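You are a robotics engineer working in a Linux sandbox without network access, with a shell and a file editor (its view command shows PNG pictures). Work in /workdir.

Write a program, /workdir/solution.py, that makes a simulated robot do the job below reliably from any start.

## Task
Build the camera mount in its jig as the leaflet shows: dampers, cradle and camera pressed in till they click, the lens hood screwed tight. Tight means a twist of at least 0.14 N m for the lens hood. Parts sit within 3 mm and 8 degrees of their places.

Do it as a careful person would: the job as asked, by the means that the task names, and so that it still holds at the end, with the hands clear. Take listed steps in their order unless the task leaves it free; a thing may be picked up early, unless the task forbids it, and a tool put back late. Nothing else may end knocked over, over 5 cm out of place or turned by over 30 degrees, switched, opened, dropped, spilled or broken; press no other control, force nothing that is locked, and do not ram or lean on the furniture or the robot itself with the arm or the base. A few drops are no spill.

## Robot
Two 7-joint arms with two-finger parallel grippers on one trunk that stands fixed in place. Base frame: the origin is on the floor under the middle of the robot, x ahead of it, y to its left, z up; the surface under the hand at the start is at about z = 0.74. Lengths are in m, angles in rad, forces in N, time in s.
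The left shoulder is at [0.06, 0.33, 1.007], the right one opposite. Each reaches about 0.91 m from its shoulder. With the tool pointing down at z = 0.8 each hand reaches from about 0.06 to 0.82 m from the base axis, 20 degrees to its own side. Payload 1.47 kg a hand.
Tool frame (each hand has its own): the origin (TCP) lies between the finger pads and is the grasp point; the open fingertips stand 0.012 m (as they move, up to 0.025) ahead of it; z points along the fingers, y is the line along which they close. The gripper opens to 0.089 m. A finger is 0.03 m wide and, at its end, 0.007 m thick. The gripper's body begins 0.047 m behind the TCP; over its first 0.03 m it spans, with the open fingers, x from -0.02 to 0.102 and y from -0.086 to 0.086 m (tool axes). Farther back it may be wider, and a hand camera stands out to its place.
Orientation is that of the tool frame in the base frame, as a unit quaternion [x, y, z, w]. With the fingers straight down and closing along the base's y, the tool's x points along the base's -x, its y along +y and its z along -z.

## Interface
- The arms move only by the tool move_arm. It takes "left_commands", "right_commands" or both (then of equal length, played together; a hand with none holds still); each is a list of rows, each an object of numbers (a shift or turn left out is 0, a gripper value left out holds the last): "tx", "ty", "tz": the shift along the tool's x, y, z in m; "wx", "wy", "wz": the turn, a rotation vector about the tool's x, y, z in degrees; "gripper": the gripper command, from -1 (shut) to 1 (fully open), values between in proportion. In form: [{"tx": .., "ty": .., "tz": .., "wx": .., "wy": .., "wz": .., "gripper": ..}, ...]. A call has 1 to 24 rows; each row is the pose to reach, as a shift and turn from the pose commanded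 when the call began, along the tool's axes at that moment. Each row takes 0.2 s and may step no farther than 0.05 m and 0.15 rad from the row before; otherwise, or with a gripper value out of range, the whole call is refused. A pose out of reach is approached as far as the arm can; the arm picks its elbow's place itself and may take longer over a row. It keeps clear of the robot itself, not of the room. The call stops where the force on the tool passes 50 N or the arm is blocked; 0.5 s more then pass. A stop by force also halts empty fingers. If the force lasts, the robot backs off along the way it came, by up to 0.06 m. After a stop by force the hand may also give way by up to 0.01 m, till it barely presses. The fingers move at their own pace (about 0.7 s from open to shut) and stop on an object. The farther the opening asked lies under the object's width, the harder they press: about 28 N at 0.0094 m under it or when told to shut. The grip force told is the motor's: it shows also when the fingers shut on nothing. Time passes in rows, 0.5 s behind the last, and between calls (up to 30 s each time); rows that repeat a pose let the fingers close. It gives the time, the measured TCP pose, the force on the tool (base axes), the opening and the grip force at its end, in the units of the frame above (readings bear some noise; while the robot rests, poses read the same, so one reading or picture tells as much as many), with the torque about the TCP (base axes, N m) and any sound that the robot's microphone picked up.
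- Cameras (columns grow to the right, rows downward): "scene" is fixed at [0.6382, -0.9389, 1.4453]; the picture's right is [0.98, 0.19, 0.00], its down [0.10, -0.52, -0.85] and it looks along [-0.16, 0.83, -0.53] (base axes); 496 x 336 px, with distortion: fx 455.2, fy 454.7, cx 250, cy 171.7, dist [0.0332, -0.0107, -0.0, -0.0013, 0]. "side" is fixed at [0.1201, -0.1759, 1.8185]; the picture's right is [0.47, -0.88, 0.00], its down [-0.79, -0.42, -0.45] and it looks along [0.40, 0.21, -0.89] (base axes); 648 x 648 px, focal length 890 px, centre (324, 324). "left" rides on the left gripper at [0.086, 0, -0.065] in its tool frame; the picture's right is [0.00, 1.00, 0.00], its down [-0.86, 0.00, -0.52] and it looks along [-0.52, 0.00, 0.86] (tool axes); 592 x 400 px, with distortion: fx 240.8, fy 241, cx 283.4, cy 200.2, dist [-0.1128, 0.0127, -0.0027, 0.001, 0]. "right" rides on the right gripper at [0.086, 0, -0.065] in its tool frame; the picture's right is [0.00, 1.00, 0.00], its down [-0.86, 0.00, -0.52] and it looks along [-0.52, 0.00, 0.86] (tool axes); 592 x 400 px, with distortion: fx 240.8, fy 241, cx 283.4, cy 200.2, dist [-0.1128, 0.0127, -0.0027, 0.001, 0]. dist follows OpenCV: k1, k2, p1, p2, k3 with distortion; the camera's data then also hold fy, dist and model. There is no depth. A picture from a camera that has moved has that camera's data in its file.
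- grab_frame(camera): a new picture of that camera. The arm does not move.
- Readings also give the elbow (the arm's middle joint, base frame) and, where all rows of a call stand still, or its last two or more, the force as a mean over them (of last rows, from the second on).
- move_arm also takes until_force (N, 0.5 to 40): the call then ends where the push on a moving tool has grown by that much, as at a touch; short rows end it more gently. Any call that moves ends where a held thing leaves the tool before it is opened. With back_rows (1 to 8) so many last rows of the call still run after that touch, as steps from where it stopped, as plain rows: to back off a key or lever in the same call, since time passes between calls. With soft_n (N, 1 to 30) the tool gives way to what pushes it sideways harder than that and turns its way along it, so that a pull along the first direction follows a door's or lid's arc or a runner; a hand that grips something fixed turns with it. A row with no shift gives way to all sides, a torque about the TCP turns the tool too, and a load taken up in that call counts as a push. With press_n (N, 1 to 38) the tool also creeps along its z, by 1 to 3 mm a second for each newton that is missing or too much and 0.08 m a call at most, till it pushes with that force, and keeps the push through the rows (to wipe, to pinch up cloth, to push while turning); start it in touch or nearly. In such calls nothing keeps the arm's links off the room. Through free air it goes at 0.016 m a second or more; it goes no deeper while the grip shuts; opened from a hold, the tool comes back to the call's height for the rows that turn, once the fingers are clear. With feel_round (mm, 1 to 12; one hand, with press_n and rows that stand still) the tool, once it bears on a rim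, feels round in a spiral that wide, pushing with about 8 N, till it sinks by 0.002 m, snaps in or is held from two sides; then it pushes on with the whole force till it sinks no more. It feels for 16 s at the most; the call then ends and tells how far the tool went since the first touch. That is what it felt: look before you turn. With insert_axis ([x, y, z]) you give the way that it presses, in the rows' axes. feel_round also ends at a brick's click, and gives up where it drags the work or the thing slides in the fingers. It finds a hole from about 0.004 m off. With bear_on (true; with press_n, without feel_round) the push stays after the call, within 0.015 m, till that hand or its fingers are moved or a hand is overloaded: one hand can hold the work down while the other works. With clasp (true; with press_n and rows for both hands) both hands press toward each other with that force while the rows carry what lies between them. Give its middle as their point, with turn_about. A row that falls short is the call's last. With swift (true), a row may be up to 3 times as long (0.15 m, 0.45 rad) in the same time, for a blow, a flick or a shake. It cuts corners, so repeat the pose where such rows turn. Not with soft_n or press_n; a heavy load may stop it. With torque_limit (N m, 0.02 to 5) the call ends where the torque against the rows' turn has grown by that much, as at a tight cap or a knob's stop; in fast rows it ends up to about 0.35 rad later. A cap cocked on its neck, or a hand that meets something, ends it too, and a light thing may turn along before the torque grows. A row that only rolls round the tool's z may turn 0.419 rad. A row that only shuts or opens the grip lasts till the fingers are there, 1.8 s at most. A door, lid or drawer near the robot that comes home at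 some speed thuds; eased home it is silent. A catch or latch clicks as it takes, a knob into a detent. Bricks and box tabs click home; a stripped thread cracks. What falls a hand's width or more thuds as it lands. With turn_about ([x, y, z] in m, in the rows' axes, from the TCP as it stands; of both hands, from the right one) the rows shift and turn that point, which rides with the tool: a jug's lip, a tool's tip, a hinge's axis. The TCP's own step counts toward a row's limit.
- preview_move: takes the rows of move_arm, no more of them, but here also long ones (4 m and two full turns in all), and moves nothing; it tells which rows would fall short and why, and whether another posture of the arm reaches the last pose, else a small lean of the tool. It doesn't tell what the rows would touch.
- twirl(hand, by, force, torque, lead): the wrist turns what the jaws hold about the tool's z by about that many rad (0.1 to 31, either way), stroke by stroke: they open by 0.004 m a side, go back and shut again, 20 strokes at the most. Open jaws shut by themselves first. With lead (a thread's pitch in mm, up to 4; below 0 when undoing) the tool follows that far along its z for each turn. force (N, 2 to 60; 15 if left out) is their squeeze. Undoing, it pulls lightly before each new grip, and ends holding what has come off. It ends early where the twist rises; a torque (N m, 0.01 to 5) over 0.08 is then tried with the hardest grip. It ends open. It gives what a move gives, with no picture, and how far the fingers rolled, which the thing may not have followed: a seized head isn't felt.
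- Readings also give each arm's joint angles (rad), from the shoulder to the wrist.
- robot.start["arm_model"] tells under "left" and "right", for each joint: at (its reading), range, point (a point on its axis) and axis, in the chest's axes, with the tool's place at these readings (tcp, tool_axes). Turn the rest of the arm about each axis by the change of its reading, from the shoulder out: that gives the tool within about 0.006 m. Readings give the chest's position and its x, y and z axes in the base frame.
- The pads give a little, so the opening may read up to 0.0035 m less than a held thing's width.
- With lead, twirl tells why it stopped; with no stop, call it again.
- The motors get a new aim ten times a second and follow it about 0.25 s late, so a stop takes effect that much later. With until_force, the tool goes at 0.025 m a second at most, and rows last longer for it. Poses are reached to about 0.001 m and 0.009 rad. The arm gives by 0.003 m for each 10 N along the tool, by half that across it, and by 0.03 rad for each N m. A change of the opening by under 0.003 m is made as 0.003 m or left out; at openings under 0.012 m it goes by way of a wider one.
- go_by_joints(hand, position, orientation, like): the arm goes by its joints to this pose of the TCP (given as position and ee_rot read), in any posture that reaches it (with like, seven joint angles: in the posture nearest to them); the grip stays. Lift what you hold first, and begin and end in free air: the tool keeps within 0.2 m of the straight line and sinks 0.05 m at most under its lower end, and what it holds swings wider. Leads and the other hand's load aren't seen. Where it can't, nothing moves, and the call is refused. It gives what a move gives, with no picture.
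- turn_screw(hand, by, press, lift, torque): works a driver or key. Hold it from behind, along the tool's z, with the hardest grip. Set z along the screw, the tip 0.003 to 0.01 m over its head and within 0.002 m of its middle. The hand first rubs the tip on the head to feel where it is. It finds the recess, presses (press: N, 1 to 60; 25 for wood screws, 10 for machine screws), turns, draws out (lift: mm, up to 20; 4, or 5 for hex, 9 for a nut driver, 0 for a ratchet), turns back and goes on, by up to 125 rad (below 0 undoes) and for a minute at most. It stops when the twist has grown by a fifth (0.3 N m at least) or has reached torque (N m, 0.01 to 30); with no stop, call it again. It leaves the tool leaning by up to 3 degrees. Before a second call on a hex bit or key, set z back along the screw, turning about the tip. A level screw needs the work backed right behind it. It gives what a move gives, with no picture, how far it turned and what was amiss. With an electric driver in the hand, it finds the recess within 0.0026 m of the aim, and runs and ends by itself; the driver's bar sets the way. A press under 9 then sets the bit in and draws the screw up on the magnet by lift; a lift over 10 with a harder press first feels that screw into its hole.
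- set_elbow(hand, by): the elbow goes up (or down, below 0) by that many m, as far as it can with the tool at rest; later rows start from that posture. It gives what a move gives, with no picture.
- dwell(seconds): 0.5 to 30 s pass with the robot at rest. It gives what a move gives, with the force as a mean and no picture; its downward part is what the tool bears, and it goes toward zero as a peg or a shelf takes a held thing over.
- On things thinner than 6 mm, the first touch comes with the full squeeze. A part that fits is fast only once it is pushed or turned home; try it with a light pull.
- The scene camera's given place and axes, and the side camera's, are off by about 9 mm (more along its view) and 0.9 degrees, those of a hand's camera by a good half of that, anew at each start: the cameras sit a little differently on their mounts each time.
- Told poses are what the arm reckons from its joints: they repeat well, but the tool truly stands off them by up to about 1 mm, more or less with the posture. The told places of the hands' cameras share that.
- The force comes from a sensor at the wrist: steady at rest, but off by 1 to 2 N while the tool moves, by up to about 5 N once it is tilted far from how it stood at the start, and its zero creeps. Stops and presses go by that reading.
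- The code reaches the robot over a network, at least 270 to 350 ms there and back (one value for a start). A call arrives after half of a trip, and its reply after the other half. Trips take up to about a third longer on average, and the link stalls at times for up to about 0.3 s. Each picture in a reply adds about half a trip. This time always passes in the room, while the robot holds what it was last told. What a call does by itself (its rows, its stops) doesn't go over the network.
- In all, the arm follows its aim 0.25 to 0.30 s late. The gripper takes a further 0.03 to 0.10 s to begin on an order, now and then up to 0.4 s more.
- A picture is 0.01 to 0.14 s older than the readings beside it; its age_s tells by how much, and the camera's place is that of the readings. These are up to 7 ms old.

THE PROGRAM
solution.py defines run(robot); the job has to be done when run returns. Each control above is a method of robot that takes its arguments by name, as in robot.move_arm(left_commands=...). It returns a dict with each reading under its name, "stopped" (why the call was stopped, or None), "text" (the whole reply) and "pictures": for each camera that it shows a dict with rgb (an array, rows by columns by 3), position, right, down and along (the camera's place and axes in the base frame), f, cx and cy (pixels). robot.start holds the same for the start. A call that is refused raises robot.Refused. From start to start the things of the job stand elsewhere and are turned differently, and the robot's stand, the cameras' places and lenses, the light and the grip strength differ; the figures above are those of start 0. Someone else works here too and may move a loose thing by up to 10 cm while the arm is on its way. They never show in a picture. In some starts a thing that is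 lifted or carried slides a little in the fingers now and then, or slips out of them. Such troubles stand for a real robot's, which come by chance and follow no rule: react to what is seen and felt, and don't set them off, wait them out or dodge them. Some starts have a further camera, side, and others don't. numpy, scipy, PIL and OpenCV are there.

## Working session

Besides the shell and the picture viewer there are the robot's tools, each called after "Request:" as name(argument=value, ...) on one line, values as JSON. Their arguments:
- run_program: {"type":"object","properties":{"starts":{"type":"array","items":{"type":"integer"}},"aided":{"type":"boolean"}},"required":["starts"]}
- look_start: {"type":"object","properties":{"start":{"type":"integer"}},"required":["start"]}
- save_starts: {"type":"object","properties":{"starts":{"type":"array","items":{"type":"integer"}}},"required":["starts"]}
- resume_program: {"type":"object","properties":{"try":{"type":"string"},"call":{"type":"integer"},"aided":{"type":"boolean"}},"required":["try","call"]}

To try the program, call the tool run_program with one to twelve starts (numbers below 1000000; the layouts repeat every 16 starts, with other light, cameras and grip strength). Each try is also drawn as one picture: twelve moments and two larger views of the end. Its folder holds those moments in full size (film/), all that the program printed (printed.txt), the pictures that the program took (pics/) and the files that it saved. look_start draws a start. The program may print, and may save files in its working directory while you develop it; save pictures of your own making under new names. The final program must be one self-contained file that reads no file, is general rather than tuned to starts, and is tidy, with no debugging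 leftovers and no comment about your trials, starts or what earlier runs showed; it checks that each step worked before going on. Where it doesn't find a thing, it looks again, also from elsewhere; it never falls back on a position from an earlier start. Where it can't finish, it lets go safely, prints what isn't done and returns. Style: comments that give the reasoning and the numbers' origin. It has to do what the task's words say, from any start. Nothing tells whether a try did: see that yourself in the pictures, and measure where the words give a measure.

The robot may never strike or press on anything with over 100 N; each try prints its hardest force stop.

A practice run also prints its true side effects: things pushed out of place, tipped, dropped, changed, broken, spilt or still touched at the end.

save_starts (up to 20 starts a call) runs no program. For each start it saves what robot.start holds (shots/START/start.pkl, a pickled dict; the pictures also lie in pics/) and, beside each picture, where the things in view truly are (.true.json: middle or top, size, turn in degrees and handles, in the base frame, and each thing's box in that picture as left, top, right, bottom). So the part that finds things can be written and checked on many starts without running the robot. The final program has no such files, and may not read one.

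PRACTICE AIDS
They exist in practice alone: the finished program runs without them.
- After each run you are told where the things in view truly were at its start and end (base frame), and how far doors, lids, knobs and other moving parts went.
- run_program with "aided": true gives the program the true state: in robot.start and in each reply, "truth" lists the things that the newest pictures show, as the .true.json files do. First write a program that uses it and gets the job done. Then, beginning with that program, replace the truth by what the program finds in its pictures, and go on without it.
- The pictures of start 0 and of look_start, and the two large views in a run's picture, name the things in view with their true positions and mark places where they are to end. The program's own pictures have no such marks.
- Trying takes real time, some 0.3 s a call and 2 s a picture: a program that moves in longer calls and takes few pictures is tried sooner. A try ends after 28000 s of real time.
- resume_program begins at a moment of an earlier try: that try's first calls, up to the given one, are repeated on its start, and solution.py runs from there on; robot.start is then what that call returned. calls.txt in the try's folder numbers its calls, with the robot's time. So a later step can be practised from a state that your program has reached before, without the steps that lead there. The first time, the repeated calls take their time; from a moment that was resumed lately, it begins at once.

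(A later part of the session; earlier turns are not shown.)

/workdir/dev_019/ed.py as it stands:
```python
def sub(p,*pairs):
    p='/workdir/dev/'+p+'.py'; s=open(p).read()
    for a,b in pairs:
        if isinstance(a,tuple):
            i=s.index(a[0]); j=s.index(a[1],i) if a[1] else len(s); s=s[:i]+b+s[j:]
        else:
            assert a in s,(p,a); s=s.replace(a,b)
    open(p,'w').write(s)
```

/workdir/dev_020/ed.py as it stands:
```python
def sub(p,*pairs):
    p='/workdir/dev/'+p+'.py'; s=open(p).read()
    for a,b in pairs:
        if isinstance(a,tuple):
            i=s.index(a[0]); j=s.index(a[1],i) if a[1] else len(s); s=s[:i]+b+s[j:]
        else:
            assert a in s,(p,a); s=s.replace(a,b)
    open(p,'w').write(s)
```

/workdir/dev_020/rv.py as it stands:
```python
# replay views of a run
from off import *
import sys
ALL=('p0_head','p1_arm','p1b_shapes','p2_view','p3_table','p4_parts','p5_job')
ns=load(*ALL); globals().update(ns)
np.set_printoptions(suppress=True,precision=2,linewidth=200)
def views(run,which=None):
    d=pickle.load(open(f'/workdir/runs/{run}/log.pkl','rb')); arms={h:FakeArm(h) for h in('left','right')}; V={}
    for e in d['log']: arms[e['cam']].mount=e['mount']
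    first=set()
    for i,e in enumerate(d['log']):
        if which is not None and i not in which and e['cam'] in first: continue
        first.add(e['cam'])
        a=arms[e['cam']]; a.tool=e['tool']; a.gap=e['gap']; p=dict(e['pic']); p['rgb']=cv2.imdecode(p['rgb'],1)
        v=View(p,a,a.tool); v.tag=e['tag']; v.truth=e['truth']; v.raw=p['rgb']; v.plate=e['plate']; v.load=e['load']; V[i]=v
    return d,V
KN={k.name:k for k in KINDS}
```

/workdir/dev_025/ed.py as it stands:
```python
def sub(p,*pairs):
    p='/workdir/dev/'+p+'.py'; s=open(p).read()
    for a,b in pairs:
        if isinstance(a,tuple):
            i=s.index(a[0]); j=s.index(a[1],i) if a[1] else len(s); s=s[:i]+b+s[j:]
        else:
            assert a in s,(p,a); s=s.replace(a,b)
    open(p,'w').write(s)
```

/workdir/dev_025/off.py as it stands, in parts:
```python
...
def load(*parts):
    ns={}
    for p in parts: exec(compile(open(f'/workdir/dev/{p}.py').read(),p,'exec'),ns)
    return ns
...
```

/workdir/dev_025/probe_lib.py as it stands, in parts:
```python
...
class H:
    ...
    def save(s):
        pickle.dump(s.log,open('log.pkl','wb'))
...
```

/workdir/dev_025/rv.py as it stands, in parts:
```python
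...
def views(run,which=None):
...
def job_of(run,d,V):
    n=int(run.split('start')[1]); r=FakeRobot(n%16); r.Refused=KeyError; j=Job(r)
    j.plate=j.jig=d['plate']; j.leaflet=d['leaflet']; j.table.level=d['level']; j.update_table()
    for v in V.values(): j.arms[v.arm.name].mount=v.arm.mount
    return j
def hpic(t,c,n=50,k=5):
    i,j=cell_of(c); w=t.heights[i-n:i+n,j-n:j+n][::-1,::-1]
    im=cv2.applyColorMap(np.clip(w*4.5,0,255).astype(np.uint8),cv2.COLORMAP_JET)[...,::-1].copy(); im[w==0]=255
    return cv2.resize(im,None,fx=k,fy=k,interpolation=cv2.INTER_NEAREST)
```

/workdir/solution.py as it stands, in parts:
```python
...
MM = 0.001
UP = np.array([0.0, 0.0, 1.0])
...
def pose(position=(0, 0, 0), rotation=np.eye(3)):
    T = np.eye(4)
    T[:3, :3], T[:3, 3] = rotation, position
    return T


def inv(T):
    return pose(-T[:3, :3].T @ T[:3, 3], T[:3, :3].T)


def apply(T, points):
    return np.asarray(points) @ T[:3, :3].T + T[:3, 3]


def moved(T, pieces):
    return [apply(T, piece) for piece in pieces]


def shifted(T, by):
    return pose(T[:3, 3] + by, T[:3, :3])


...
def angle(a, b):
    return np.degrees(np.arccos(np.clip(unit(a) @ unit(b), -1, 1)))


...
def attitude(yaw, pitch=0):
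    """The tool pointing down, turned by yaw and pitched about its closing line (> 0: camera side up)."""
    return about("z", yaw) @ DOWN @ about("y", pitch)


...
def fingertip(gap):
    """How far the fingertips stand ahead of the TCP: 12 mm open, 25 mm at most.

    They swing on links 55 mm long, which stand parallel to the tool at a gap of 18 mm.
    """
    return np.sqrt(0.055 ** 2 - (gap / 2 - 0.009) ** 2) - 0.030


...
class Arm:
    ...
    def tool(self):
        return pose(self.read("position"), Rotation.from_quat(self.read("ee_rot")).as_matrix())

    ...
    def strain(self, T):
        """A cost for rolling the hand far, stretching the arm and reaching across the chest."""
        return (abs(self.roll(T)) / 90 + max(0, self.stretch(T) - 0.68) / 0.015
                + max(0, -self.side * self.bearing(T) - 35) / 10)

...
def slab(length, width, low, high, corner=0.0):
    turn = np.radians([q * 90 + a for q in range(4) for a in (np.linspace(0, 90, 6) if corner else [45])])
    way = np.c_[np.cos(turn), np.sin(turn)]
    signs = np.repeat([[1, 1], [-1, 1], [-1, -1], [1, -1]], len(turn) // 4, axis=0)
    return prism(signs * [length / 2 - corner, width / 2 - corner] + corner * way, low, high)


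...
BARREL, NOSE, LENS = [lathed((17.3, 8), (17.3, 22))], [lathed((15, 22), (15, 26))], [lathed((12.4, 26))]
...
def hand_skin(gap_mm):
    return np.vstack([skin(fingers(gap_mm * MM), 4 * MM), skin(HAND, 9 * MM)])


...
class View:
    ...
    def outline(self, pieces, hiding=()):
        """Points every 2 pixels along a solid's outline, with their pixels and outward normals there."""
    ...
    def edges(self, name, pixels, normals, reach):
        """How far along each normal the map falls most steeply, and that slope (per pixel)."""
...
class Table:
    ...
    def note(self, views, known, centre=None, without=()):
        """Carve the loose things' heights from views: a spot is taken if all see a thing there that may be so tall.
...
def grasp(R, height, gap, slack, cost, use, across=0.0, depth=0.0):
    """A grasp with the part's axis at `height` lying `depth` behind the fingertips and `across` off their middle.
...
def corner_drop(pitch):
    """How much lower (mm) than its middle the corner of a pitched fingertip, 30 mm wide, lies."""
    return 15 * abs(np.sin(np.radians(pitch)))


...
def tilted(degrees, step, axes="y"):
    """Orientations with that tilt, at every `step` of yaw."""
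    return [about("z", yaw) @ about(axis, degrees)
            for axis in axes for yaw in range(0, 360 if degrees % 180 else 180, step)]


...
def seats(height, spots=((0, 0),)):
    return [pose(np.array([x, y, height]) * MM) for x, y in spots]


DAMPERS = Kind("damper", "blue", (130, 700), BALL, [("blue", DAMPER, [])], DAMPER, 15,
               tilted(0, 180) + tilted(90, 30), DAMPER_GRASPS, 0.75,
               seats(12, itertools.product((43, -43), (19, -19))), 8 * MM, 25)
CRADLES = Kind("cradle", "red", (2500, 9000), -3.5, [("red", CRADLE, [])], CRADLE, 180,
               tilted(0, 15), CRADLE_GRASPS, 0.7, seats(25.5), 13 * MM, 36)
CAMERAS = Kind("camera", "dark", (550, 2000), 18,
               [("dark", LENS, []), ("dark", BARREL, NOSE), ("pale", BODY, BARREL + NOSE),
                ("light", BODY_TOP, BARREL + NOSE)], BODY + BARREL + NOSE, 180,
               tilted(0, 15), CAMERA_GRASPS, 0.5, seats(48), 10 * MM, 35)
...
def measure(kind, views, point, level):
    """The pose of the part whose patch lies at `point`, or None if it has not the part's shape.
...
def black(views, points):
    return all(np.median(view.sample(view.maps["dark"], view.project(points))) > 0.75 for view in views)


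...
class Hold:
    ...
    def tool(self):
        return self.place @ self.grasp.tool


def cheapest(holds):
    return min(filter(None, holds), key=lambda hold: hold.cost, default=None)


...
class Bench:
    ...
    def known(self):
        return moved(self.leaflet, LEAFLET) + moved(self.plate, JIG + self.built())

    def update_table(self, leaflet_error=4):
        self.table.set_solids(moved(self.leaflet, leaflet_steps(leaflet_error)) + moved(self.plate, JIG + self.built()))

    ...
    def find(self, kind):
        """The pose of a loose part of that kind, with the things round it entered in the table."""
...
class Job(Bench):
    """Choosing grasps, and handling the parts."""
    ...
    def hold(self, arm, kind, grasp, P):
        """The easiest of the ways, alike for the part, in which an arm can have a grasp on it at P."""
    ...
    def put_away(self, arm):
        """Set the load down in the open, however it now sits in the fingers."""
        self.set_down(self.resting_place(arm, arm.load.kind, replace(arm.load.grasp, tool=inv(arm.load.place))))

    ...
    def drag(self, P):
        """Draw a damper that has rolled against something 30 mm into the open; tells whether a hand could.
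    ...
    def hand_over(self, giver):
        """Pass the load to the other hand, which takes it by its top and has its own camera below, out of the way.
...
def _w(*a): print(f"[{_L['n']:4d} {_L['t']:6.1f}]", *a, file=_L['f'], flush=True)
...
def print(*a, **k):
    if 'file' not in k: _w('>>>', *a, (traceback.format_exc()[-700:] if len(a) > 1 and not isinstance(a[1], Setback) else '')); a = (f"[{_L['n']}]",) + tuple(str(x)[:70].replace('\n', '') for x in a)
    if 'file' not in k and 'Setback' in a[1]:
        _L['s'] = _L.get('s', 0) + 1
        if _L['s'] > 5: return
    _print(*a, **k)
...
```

```bash
cd /workdir/dev; grep "FOUND cradle" ../runs/030_start341/trace.txt | head -4; python3 - <<'E'
from ed import sub
sub('p1b_shapes',("((62, 106), 22, (-47, -95)), ((40, 106), 14, (-95, -175))","((62, 109), 22, (-45, -95)), ((40, 109), 14, (-95, -175))"))
sub('p4_parts',
 (('def foot_grasps','def corner_drop'),'''def foot_grasps(yaw, height, gap, offsets=(0,)):
    """Grasps on a part that stands on its head, from which the other hand takes it by its top."""
    middle = [grasp(attitude(yaw, 180 + pitch), height - corner_drop(pitch), gap, 14, abs(pitch) / 5, "pass")
              for pitch in (0, 15, -15, 30, -30)]
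    return [replace(each, tool=shifted(each.tool, [x * MM, 0, 0])) for each in middle for x in offsets]


'''),
 (('CRADLE_GRASPS = ','# The camera is held'),'''# Upturned, it is held by one end of its flange, which leaves the middle to the other hand.
CRADLE_GRASPS = ([grasp(attitude(yaw, pitch), -1.5 + corner_drop(pitch), gap, 13, abs(pitch) / 4 + yaw / 30,
                        "shift" if yaw or abs(pitch) > 16 else "fit")
                  for yaw, gap in ((0, 45.1), (90, 63.1)) for pitch in (0, 8, -8, 16, -16, 25, -25)]
                 + foot_grasps(0, 2, 57.1, (37, -37)))
'''),
 ("# At 133 degrees the camera","CRADLES.fallen = replace(CRADLES, rests=tilted(180, 15))\n# At 133 degrees the camera"),
 ("    if share < kind.sure or kind is CAMERAS and not black(views, apply(P, LENS[0] * [0.6, 0.6, 1])):","    if share < kind.sure or not face_up(kind, views, P):"),
 ('def barrel_end','''def face_up(kind, views, P):
    """Whether a camera shows its lens, or a cradle the walls of its pocket: their edges fall by 0.03 a pixel or more."""
    if kind is CRADLES:
        pocket = moved(P, [slab(60, 42, 0, 1)])
        return np.median(np.hstack([view.edges("red", *view.outline(pocket, view.fingers)[1:], 5)[1]
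                                    for view in views])) > 0.017
    return kind is not CAMERAS or black(views, apply(P, LENS[0] * [0.6, 0.6, 1]))


def barrel_end'''))
sub('p5_job',
 (('        grasp, lean = kind.grasps[0], 45','            stations = [taking'),
'''        grasp, hand = kind.grasps[0], hand_skin(round(kind.grasps[0].opening / MM))
        lean, heights = (45, (0.11, 0.14, 0.26)) if kind is DAMPERS else (90, (0.2, 0.26))
        for best, x, height, heading in itertools.product((-1, -2), (0.46, 0.5, 0.42), heights, (0, 15, -15, 30, -30)):
            taking = pose((x, 0, self.table.level + height), attitude(-taker.side * 90 + heading, -lean))
            D = taking @ inv(grasp.tool)
            giving = sorted((D @ turn @ inv(giver.load.place) for turn in kind.turns),
                            key=lambda T: T[:3, 2] @ taking[:3, 0] if kind is DAMPERS else T[0, 0])[best]
'''),
 ("they lie level, with their fingers crossed.","they lie level, and their fingers pass each other."),
 ("for arm, yaw, lean, sign in itertools.product(self.arms.values(), range(0, 360, 15), (0, 15), (1, -1)):",
  "for arm, yaw, lean, across, sign in itertools.product(self.arms.values(), range(0, 360, 15), (0, 15),\n                                                              (0, 9, -9), (1, -1)):"),
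 ("T = pose(ball + UP * 9 * MM - R[:, 2] * fingertip(14 * MM), R)","T = pose(ball + UP * 9 * MM - R @ [across * MM, 0, fingertip(14 * MM)], R)"),
 ("cost = arm.strain(T) + lean / 3 - clearance","cost = arm.strain(T) + (lean + abs(across)) / 3 - clearance"))
E
cat > probe8.py <<'E'


# DEV ONLY: turn the cradle, camera and hood over before they are fitted
_done = set()
_mount = Job.mount
def _lay(self, kind):
    if kind.fallen and kind.name not in _done:
        _done.add(kind.name)
        P = self.find(kind)
        g = kind.grasps[0]
        pick = cheapest(self.hold(a, kind, g, P) for a in self.arms.values())
        if pick:
            self.pick(pick)
            foot = next(g for g in kind.grasps if g.use == 'pass')
            pick.arm.load.kind = replace(kind.fallen, grasps=[foot], sure=0.1)
            try: taker = self.hand_over(pick.arm)
            finally:
                for a in self.arms.values():
                    if a.load: a.load.kind = kind
            self.put_away(taker); _w('LAID', kind.name); self.leads = None
            return
    _mount(self, kind)
Job.mount = _lay
E
cat > t23.py <<'E'
from rv import *
import time
run='030_start328'; d,V=views(run,[28,29]); j=job_of(run,d,V); j.fitted=[(DAMPERS,s) for s in DAMPERS.seats[:3]]; j.update_table()
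P=measure(DAMPERS,[V[28],V[29]],np.array([.693,-.142,.755]),d['level']); print(P[:3,3],P[:3,2])
j.table.loose=d['loose'].astype(np.float32); j.table.note([V[28],V[29]],j.known(),P[:3,3],moved(P,DAMPERS.solid))
save(hpic(j.table,P[:3,3],60,5)); t=time.time()
j.close_in=lambda h:print('drag',h.arm.name,angle(h.tool[:3,2],-UP),h.tool[:3,1],h.cost,time.time()-t) or sys.exit()
print(j.drag(P))
E
python3 t23.py; cd ..; ./build.sh dev; cat dev/probe8.py >> solution.py
```

```text
[ 288  540.3] FOUND cradle at [496.5   5.7 748.3] tilt 0.0 ERR [-0.5 -0.3  1.3] truetilt 0 yaw -0.2
[ 332  623.3] FOUND cradle at [525.6  -4.  757. ] tilt 1.5 ERR [-0.4  2.  11. ] truetilt 180 yaw 0.4
[ 352  659.7] FOUND cradle at [524.5  -4.4 755.1] tilt 0.0 ERR [-1.5  1.6  9.1] truetilt 180 yaw 0.2
[ 373  692.9] FOUND cradle at [525.   -3.4 757. ] tilt 1.7
[ 0.69 -0.14  0.76] [-0.66 -0.16  0.73]
drag right 0.0 [-0.69 -0.73  0.  ] -14.34084976755408 0.37746310234069824
1778 ../solution.py
```

Request:
run_program(starts=[336,337,341,345], aided=true)

```text
start 336: the program ran to its end; ended at 2209 s after 1004 calls; force stops 0; side effects: none; picture: runs/031_start336/film.png
truly, at the start (base frame, m): rubber damper middle [0.655, 0.236, 0.76], turned 63.0 degrees; rubber damper middle [0.431, 0.067, 0.76], turned 152.0 degrees; rubber damper middle [0.742, 0.134, 0.76], turned 13.0 degrees; rubber damper middle [0.529, 0.206, 0.76], turned 10.0 degrees; camera cradle middle [0.561, -0.196, 0.747], turned -64.0 degrees; mapping camera middle [0.672, -0.07, 0.766], turned 32.0 degrees; lens hood middle [0.463, 0.139, 0.749], turned -135.0 degrees; damper holder middle [0.565, 0.295, 0.747], turned -90.0 degrees; hanger plate middle [0.58, 0.09, 0.764], turned -90.0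 degrees
truly, at the end (base frame, m): rubber damper middle [0.56, 0.047, 0.778], turned 37.0 degrees; rubber damper middle [0.598, 0.047, 0.778], turned 165.0 degrees; rubber damper middle [0.562, 0.133, 0.778], turned 153.0 degrees; rubber damper middle [0.6, 0.133, 0.778], turned 3.0 degrees; camera cradle middle [0.58, 0.09, 0.792], turned 89.0 degrees; mapping camera middle [0.58, 0.09, 0.814], turned 90.0 degrees; lens hood middle [0.58, 0.09, 0.844], turned 15.0 degrees
[186] Setback: the right hand has no free way
[214] Setback: the right arm was stopped (stopped in row 8 (right hand): the held thi
[363] Setback: the hands touched
[411] Setback: the hands touched
[457] Setback: the hands touched
[1004] The camera mount is built.
[1004] sim 2209 s, cpu 177 s, 216 views

start 337: the program ran to its end; ended at 1280 s after 590 calls; force stops 0; side effects: none; picture: runs/031_start337/film.png
truly, at the start (base frame, m): rubber damper middle [0.668, 0.106, 0.76], turned 142.0 degrees; rubber damper middle [0.706, 0.193, 0.76], turned 47.0 degrees; rubber damper middle [0.367, 0.21, 0.76], turned -129.0 degrees; rubber damper middle [0.469, 0.148, 0.76], turned 90.0 degrees; camera cradle middle [0.411, -0.064, 0.747], turned 31.0 degrees; mapping camera middle [0.635, -0.043, 0.766], turned 118.0 degrees; lens hood middle [0.442, 0.082, 0.749], turned -61.0 degrees; cradle rest middle [0.55, -0.1, 0.747], turned -90.0 degrees; hanger plate middle [0.58, 0.09, 0.764], turned -90.0 degrees; damper holder middle [0.565, 0.295, 0.747], turned -90.0 degrees
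truly, at the end (base frame, m): rubber damper middle [0.56, 0.047, 0.778], turned 138.0 degrees; rubber damper middle [0.6, 0.133, 0.778], turned 85.0 degrees; rubber damper middle [0.598, 0.047, 0.778], turned -102.0 degrees; rubber damper middle [0.562, 0.133, 0.778], turned 104.0 degrees; camera cradle middle [0.58, 0.09, 0.792], turned 89.0 degrees; mapping camera middle [0.58, 0.09, 0.814], turned -91.0 degrees; lens hood middle [0.58, 0.09, 0.844], turned -72.0 degrees
[369] Setback: the hands touched
[590] The camera mount is built.
[590] sim 1280 s, cpu 76 s, 128 views

start 341: the program ran to its end; ended at 2192 s after 986 calls; force stops 0; side effects: none; picture: runs/031_start341/film.png
truly, at the start (base frame, m): rubber damper middle [0.734, -0.183, 0.76], turned 153.0 degrees; rubber damper middle [0.657, -0.18, 0.76], turned -96.0 degrees; rubber damper middle [0.707, 0.2, 0.76], turned 80.0 degrees; rubber damper middle [0.55, -0.184, 0.76], turned 9.0 degrees; camera cradle middle [0.497, 0.006, 0.747], turned 25.0 degrees; mapping camera middle [0.685, -0.252, 0.766], turned -40.0 degrees; lens hood middle [0.771, -0.003, 0.749], turned -31.0 degrees; damper holder middle [0.615, 0.145, 0.747], turned -90.0 degrees; hanger plate middle [0.63, -0.06, 0.764], turned -90.0 degrees
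truly, at the end (base frame, m): rubber damper middle [0.648, -0.103, 0.778], turned 151.0 degrees; rubber damper middle [0.612, -0.017, 0.778], turned -85.0 degrees; rubber damper middle [0.65, -0.017, 0.778], turned 71.0 degrees; rubber damper middle [0.61, -0.103, 0.778], turned -10.0 degrees; camera cradle middle [0.63, -0.06, 0.792], turned 89.0 degrees; mapping camera middle [0.63, -0.06, 0.814], turned -91.0 degrees; lens hood middle [0.63, -0.06, 0.844], turned 6.0 degrees
[392] Setback: the hands touched
[435] Setback: the hands touched
[478] Setback: the hands touched
[524] Setback: the hands touched
[567] Setback: the hands touched
[986] The camera mount is built.
[986] sim 2191 s, cpu 179 s, 198 views

start 345: the program ran to its end; ended at 1752 s after 900 calls; force stops 0; side effects: none; picture: runs/031_start345/film.png
truly, at the start (base frame, m): rubber damper middle [0.604, -0.071, 0.76], turned -150.0 degrees; rubber damper middle [0.471, 0.097, 0.76], turned -6.0 degrees; rubber damper middle [0.686, 0.087, 0.76], turned -129.0 degrees; rubber damper middle [0.672, 0.13, 0.76], turned 136.0 degrees; camera cradle middle [0.443, -0.103, 0.747], turned 88.0 degrees; mapping camera middle [0.645, -0.247, 0.766], turned 151.0 degrees; lens hood middle [0.664, -0.098, 0.749], turned -68.0 degrees; cradle rest middle [0.55, -0.15, 0.747], turned -90.0 degrees; damper holder middle [0.565, 0.245, 0.747], turned -90.0 degrees; hanger plate middle [0.58, 0.04, 0.764], turned -90.0 degrees
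truly, at the end (base frame, m): rubber damper middle [0.598, -0.003, 0.778], turned -145.0 degrees; rubber damper middle [0.6, 0.083, 0.778], turned 14.0 degrees; rubber damper middle [0.562, 0.083, 0.778], turned -161.0 degrees; rubber damper middle [0.56, -0.003, 0.778], turned 132.0 degrees; camera cradle middle [0.58, 0.04, 0.792], turned 89.0 degrees; mapping camera middle [0.58, 0.04, 0.814], turned 90.0 degrees; lens hood middle [0.58, 0.04, 0.844], turned 115.0 degrees
[257] Setback: the fingers missed the cradle
[276] Setback: the fingers missed the cradle
[298] Setback: the fingers missed the cradle
[320] Setback: the fingers missed the cradle
[340] Setback: the fingers missed the cradle
[900] The camera mount is built.
[900] sim 1751 s, cpu 119 s, 214 views
```

```bash
cd /workdir; ls; ls runs | tail -20; cat build.sh; wc -l dev/p*.py
```

```text
__pycache__
build.sh
dev
dev_019
dev_020
dev_025
mont.py
pics
runs
shots
solution.py
start0
summ.py
tr.sh
029_start328
029_start329
029_start331
029_start333
030_start326
030_start327
030_start328
030_start331
030_start332
030_start334
030_start335
030_start336
030_start337
030_start340
030_start341
030_start343
031_start336
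031_start337
031_start341
031_start345
#!/bin/bash
# build.sh dev | final
cd /workdir/dev
cat p0_head.py p1_arm.py p1b_shapes.py p2_view.py p3_table.py p4_parts.py p5_job.py > ../solution.py
[ "$1" = dev ] && cat p6_dbg.py >> ../solution.py
python3 -m py_compile ../solution.py && wc -l ../solution.py
   110 dev/p0_head.py
   206 dev/p1_arm.py
    81 dev/p1b_shapes.py
   209 dev/p2_view.py
   131 dev/p3_table.py
   239 dev/p4_parts.py
   725 dev/p5_job.py
    77 dev/p6_dbg.py
    84 dev/plansim.py
    25 dev/probe2.py
    25 dev/probe3.py
    38 dev/probe4.py
    21 dev/probe5.py
    21 dev/probe6.py
    24 dev/probe7.py
    23 dev/probe8.py
    51 dev/probe_lib.py
  2090 total
```

```bash
cd /workdir; cat dev/p0_head.py dev/p1_arm.py
```

```text
"""Build the mapping-camera mount in its jig: four dampers, cradle, camera, lens hood.

Each hand camera is first calibrated on the hanger plate.  Every part is then found by
colour and shape, measured by fitting its model to close pictures, gripped with a grasp
that is checked for reach and clearance, measured again in the hand, and pressed home
(or screwed tight) under force control.  Lengths are in m, forces in N, angles in degrees
unless they are joint angles; poses are 4 x 4 matrices in the base frame.
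"""
import functools
import itertools
from dataclasses import dataclass, replace

import cv2
import numpy as np
from scipy import ndimage
from scipy.spatial.transform import Rotation

MM = 0.001
UP = np.array([0.0, 0.0, 1.0])
SIDE = {"left": 1, "right": -1}
OTHER = {"left": "right", "right": "left"}


class Setback(Exception):
    """A step went wrong in a way that looking again and retrying may mend."""


# ---------------------------------------------------------------- poses

def pose(position=(0, 0, 0), rotation=np.eye(3)):
    T = np.eye(4)
    T[:3, :3], T[:3, 3] = rotation, position
    return T


def inv(T):
    return pose(-T[:3, :3].T @ T[:3, 3], T[:3, :3].T)


def apply(T, points):
    return np.asarray(points) @ T[:3, :3].T + T[:3, 3]


def moved(T, pieces):
    return [apply(T, piece) for piece in pieces]


def shifted(T, by):
    return pose(T[:3, 3] + by, T[:3, :3])


def unit(v):
    return v / np.maximum(np.linalg.norm(v, axis=-1, keepdims=True), 1e-12)


def rot(vector):
    """Rotation matrix of a rotation vector in rad."""
    return cv2.Rodrigues(np.array(vector, float))[0]


def rotvec(R):
    return Rotation.from_matrix(R).as_rotvec()


def about(axis, degrees):
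    return rot(np.radians(degrees) * np.eye(3)["xyz".index(axis)])


def swing(a, b):
    """The least rotation that takes the unit vector a to b."""
    axis = np.cross(a, b)
    if np.linalg.norm(axis) < 1e-9:
        axis = np.cross(a, np.eye(3)[np.argmin(np.abs(a))])
    return rot(unit(axis) * np.arccos(np.clip(a @ b, -1, 1)))


def angle(a, b):
    return np.degrees(np.arccos(np.clip(unit(a) @ unit(b), -1, 1)))


def near(A, B, distance, degrees):
    miss = inv(A) @ B
    return np.linalg.norm(miss[:3, 3]) < distance and np.linalg.norm(rotvec(miss[:3, :3])) < np.radians(degrees)


def wrap(degrees, period=360):
    return (degrees + period / 2) % period - period / 2


DOWN = np.diag([-1.0, 1.0, -1.0])   # fingers down, closing along y, hand camera toward the robot


def attitude(yaw, pitch=0):
    """The tool pointing down, turned by yaw and pitched about its closing line (> 0: camera side up)."""
    return about("z", yaw) @ DOWN @ about("y", pitch)


def yaw_and_lean(R):
    """Split a tool orientation into a yaw and the lean (rotation vector) that rides with it."""
    level = swing(R[:, 2], -UP) @ R @ DOWN
    yaw = np.degrees(np.arctan2(level[1, 0], level[0, 0]))
    return yaw, rotvec(about("z", -yaw) @ R @ DOWN)


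def between(A, B, turn, s):
    """The pose a share s of the way from A to B, with the yaw changing by `turn` in all."""
    (yaw, lean_a), (_, lean_b) = yaw_and_lean(A[:3, :3]), yaw_and_lean(B[:3, :3])
    R = about("z", yaw + s * turn) @ rot(lean_a + s * (lean_b - lean_a)) @ DOWN
    return pose(A[:3, 3] + s * (B[:3, 3] - A[:3, 3]), R)


# ---------------------------------------------------------------- the arms

FULL_GAP = 0.0888


def fingertip(gap):
    """How far the fingertips stand ahead of the TCP: 12 mm open, 25 mm at most.

    They swing on links 55 mm long, which stand parallel to the tool at a gap of 18 mm.
    """
    return np.sqrt(0.055 ** 2 - (gap / 2 - 0.009) ** 2) - 0.030


def camera_pose(picture):
    axes = np.array([picture[key] for key in ("right", "down", "along")]).T
    return pose(picture["position"], Rotation.from_matrix(axes).as_matrix())


class Arm:
    """One arm: its kinematics, its readings and its moves."""

    def __init__(self, robot, name):
        self.robot, self.name, self.side = robot, name, SIDE[name]
        self.reply = robot.start
        model, chest = robot.start["arm_model"][name], np.array(robot.start["chest position"])
        self.q0 = np.array(model["at"])
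        self.points = np.array(model["point"]) + chest
        self.axes = unit(np.array(model["axis"]))
        self.tool0 = pose(model["tcp"] + chest, Rotation.from_matrix(np.array(model["tool_axes"]).T).as_matrix())
        self.shoulder = self.points[0]
        self.clicked = self.popped = False      # whether a part was heard to click in, or to pop out
        self.told_mount = inv(self.tool) @ camera_pose(robot.start["pictures"][name])
        self.mount = self.told_mount    # the camera's place on the hand, till it is calibrated
        self.table_colour = None
        self.parked = False
        self.load = None                # the part in the fingers

    # -- readings

    def read(self, key):
        return np.array(self.reply[f"{self.name}_{key}"], float)

    @property
    def tool(self):
        return pose(self.read("position"), Rotation.from_quat(self.read("ee_rot")).as_matrix())

    @property
    def joints(self):
        return self.read("joint angles")

    @property
    def gap(self):
        return float(self.read("finger_gap"))

    @property
    def force(self):
        return self.read("mean force" if f"{self.name}_mean force" in self.reply else "wrist_force")

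    # -- kinematics

    def forward(self, q):
        """The tool's pose and each joint's point and axis at the joint angles q."""
        R, t = np.eye(3), np.zeros(3)
        points, axes = np.empty((7, 3)), np.empty((7, 3))
        for i, change in enumerate(q - self.q0):
            points[i], axes[i] = R @ self.points[i] + t, R @ self.axes[i]
            R = R @ rot(self.axes[i] * change)
            t = points[i] - R @ self.points[i]
        return pose(t, R) @ self.tool0, points, axes

    def jacobian(self, q):
        T, points, axes = self.forward(q)
        return T, np.vstack([np.cross(axes, T[:3, 3] - points).T, axes.T])

    def bearing(self, T):
        return np.degrees(np.arctan2(T[1, 3] - self.shoulder[1], T[0, 3] - self.shoulder[0]))

    def roll(self, T):
        """How far the hand is turned from having its camera on the far side, where joint 7 reads 0."""
        return wrap(yaw_and_lean(T[:3, :3])[0] - self.bearing(T) - 180)

    def stretch(self, T):
        """From the shoulder to the wrist, which lies 0.247 behind the TCP; the straight arm has 0.724."""
        return np.linalg.norm(T[:3, 3] - 0.247 * T[:3, 2] - self.shoulder)

    def strain(self, T):
        """A cost for rolling the hand far, stretching the arm and reaching across the chest."""
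        return (abs(self.roll(T)) / 90 + max(0, self.stretch(T) - 0.68) / 0.015
                + max(0, -self.side * self.bearing(T) - 35) / 10)

    def posture(self, T):
        """Joint angles that reach T with the elbow straight up (joint 3 at 0), or None.

        The bounds keep 7 mm short of the stretched arm (joint 4), away from the straight
        wrist (joint 6) and 0.2 rad inside the roll's range: at that limit the arm would
        swing its elbow far round, toward the robot itself.
        """
        if self.stretch(T) > 0.72:
            return None
        q = np.r_[-self.side * np.radians(self.bearing(T)), 0.5, 0, 1.6, 0, 1.1, self.side * np.radians(self.roll(T))]
        free = [0, 1, 3, 4, 5, 6]
        for _ in range(25):
            now, J = self.jacobian(q)
            miss = np.r_[T[:3, 3] - now[:3, 3], rotvec(T[:3, :3] @ now[:3, :3].T)]
            if np.abs(miss).max() < 2e-4:
                q[6] = (q[6] + np.pi) % (2 * np.pi) - np.pi
                easy = 0.65 < q[3] < 2.75 and abs(q[4]) < 1.9 and 0.35 < q[5] < 2.7 and abs(q[6]) < 2.85
                return q if easy else None
            J = J[:, free]
            step = np.linalg.solve(J.T @ J + 1e-5 * np.eye(6), J.T @ miss)
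            q[free] += step / max(1, np.abs(step).max() / 0.4)
        return None

    def turn_between(self, A, roll, B):
        """The change of yaw from A (reached with joint 7 at `roll`) to B that stays within its range."""
        q = self.posture(B)
        change = wrap(yaw_and_lean(B[:3, :3])[0] - yaw_and_lean(A[:3, :3])[0])
        if q is None:
            return change
        wanted = self.side * np.degrees(q[6] - roll) + self.bearing(B) - self.bearing(A)
        return wanted + wrap(change - wanted)

    def viewpoint(self, target, yaw, pitch, distance, above, aside=0.0):
        """The tool pose that puts a target `distance` from the camera, `above` (degrees) and `aside` off its axis."""
        R = attitude(yaw, pitch)
        return pose(target - R @ apply(self.mount, about("x", above) @ [aside, 0, distance]), R)

    # -- moves

    def call(self, control, **arguments):
        self.reply = getattr(self.robot, control)(**arguments)
        self.parked = False
        self.clicked |= "snap" in str(self.reply.get("heard"))
        self.popped |= "pop" in str(self.reply.get("heard"))
        return self.reply["stopped"]

    def unhindered(self, stopped, expected=None):
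        if stopped and not (expected and expected in stopped):
            raise Setback(f"the {self.name} arm was stopped ({stopped})")

    def rows(self, steps, **options):
        """Play poses that are given relative to the commanded pose; returns why the call stopped."""
        rows = [dict(zip(("tx", "ty", "tz", "wx", "wy", "wz"),
                         map(float, np.r_[S[:3, 3], np.degrees(rotvec(S[:3, :3]))]))) for S in steps]
        return self.call("move_arm", **{self.name + "_commands": rows}, **options)

    def nudge(self, by, step=2 * MM, **options):
        """Shift the commanded pose (base axes), whatever load bends the arm at the moment."""
        by = self.tool[:3, :3].T @ by
        n = int(np.clip(np.ceil(np.linalg.norm(by) / step), 1, 22))
        return self.rows([pose(by * min(i / n, 1)) for i in range(1, n + 3)], **options)

    def feel(self, by, step=2 * MM):
        """Shift slowly and stop at a touch (3.5 N: the moving sensor errs by 2); tells whether there was one."""
        stopped = self.nudge(by, step, until_force=3.5)
        self.unhindered(stopped, "as was asked")
        return bool(stopped)

    def line(self, goal, step=0.035):
        """Go straight to a pose through free air, easing in and out.

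        An arm that starts out bent by a load misses by that bend, so it may take a second go.
        """
        for _ in range(2):
            start = origin = self.tool
            turn = self.turn_between(start, self.joints[6], goal)
            lean = np.linalg.norm(yaw_and_lean(goal[:3, :3])[1] - yaw_and_lean(start[:3, :3])[1])
            # Rows may step 0.05 m and 0.15 rad; a call holds 24 rows and here stays under half a turn.
            n = 1 + int(max(np.linalg.norm(goal[:3, 3] - start[:3, 3]) / step, (abs(np.radians(turn)) + lean) / 0.14))
            shares = np.cumsum(np.r_[0.5, np.ones(n - 1), 0.5]) / n
            for part in np.array_split(shares, len(shares) // 21 + 1):
                path = [between(start, goal, turn, s) for s in part]
                self.unhindered(self.rows([inv(origin) @ T for T in path]))
                origin = path[-1]
            if near(self.tool, goal, 6 * MM, 3.5):
                return
        raise Setback(f"the {self.name} arm fell short of its goal")

    def settle(self, goal):
        """Make up a small miss.  The joints move in steps worth about 1 mm, so less than 0.7 mm is let be."""
        for _ in range(2):
            if not near(self.tool, goal, 0.7 * MM, 0.6):
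                self.line(goal, 0.01)

    def grip(self, gap):
        """Open to that gap; 0 shuts with the full squeeze."""
        command = float(np.clip(2 * gap / FULL_GAP - 1, -1, 1))
        self.call("move_arm", **{self.name + "_commands": [{"gripper": command}]})

    def by_joints(self, goal):
        self.unhindered(self.call("go_by_joints", hand=self.name, position=goal[:3, 3].tolist(),
                                  orientation=Rotation.from_matrix(goal[:3, :3]).as_quat().tolist(),
                                  like=self.posture(goal).tolist()))

    def lift_elbow(self):
        """The arm picks its elbow's place itself, and lets it sink bit by bit as the hand rolls to and fro.

        Joint 3 tells how far it has swung to the side; it is put back up from 65 degrees on.
        """
        if abs(np.sin(self.joints[2])) > 0.9:
            self.call("set_elbow", hand=self.name, by=0.2)

    def look(self):
        picture = self.robot.grab_frame(camera=self.name)["pictures"][self.name]
        return View(picture, self, camera_pose(picture) @ inv(self.told_mount))
```

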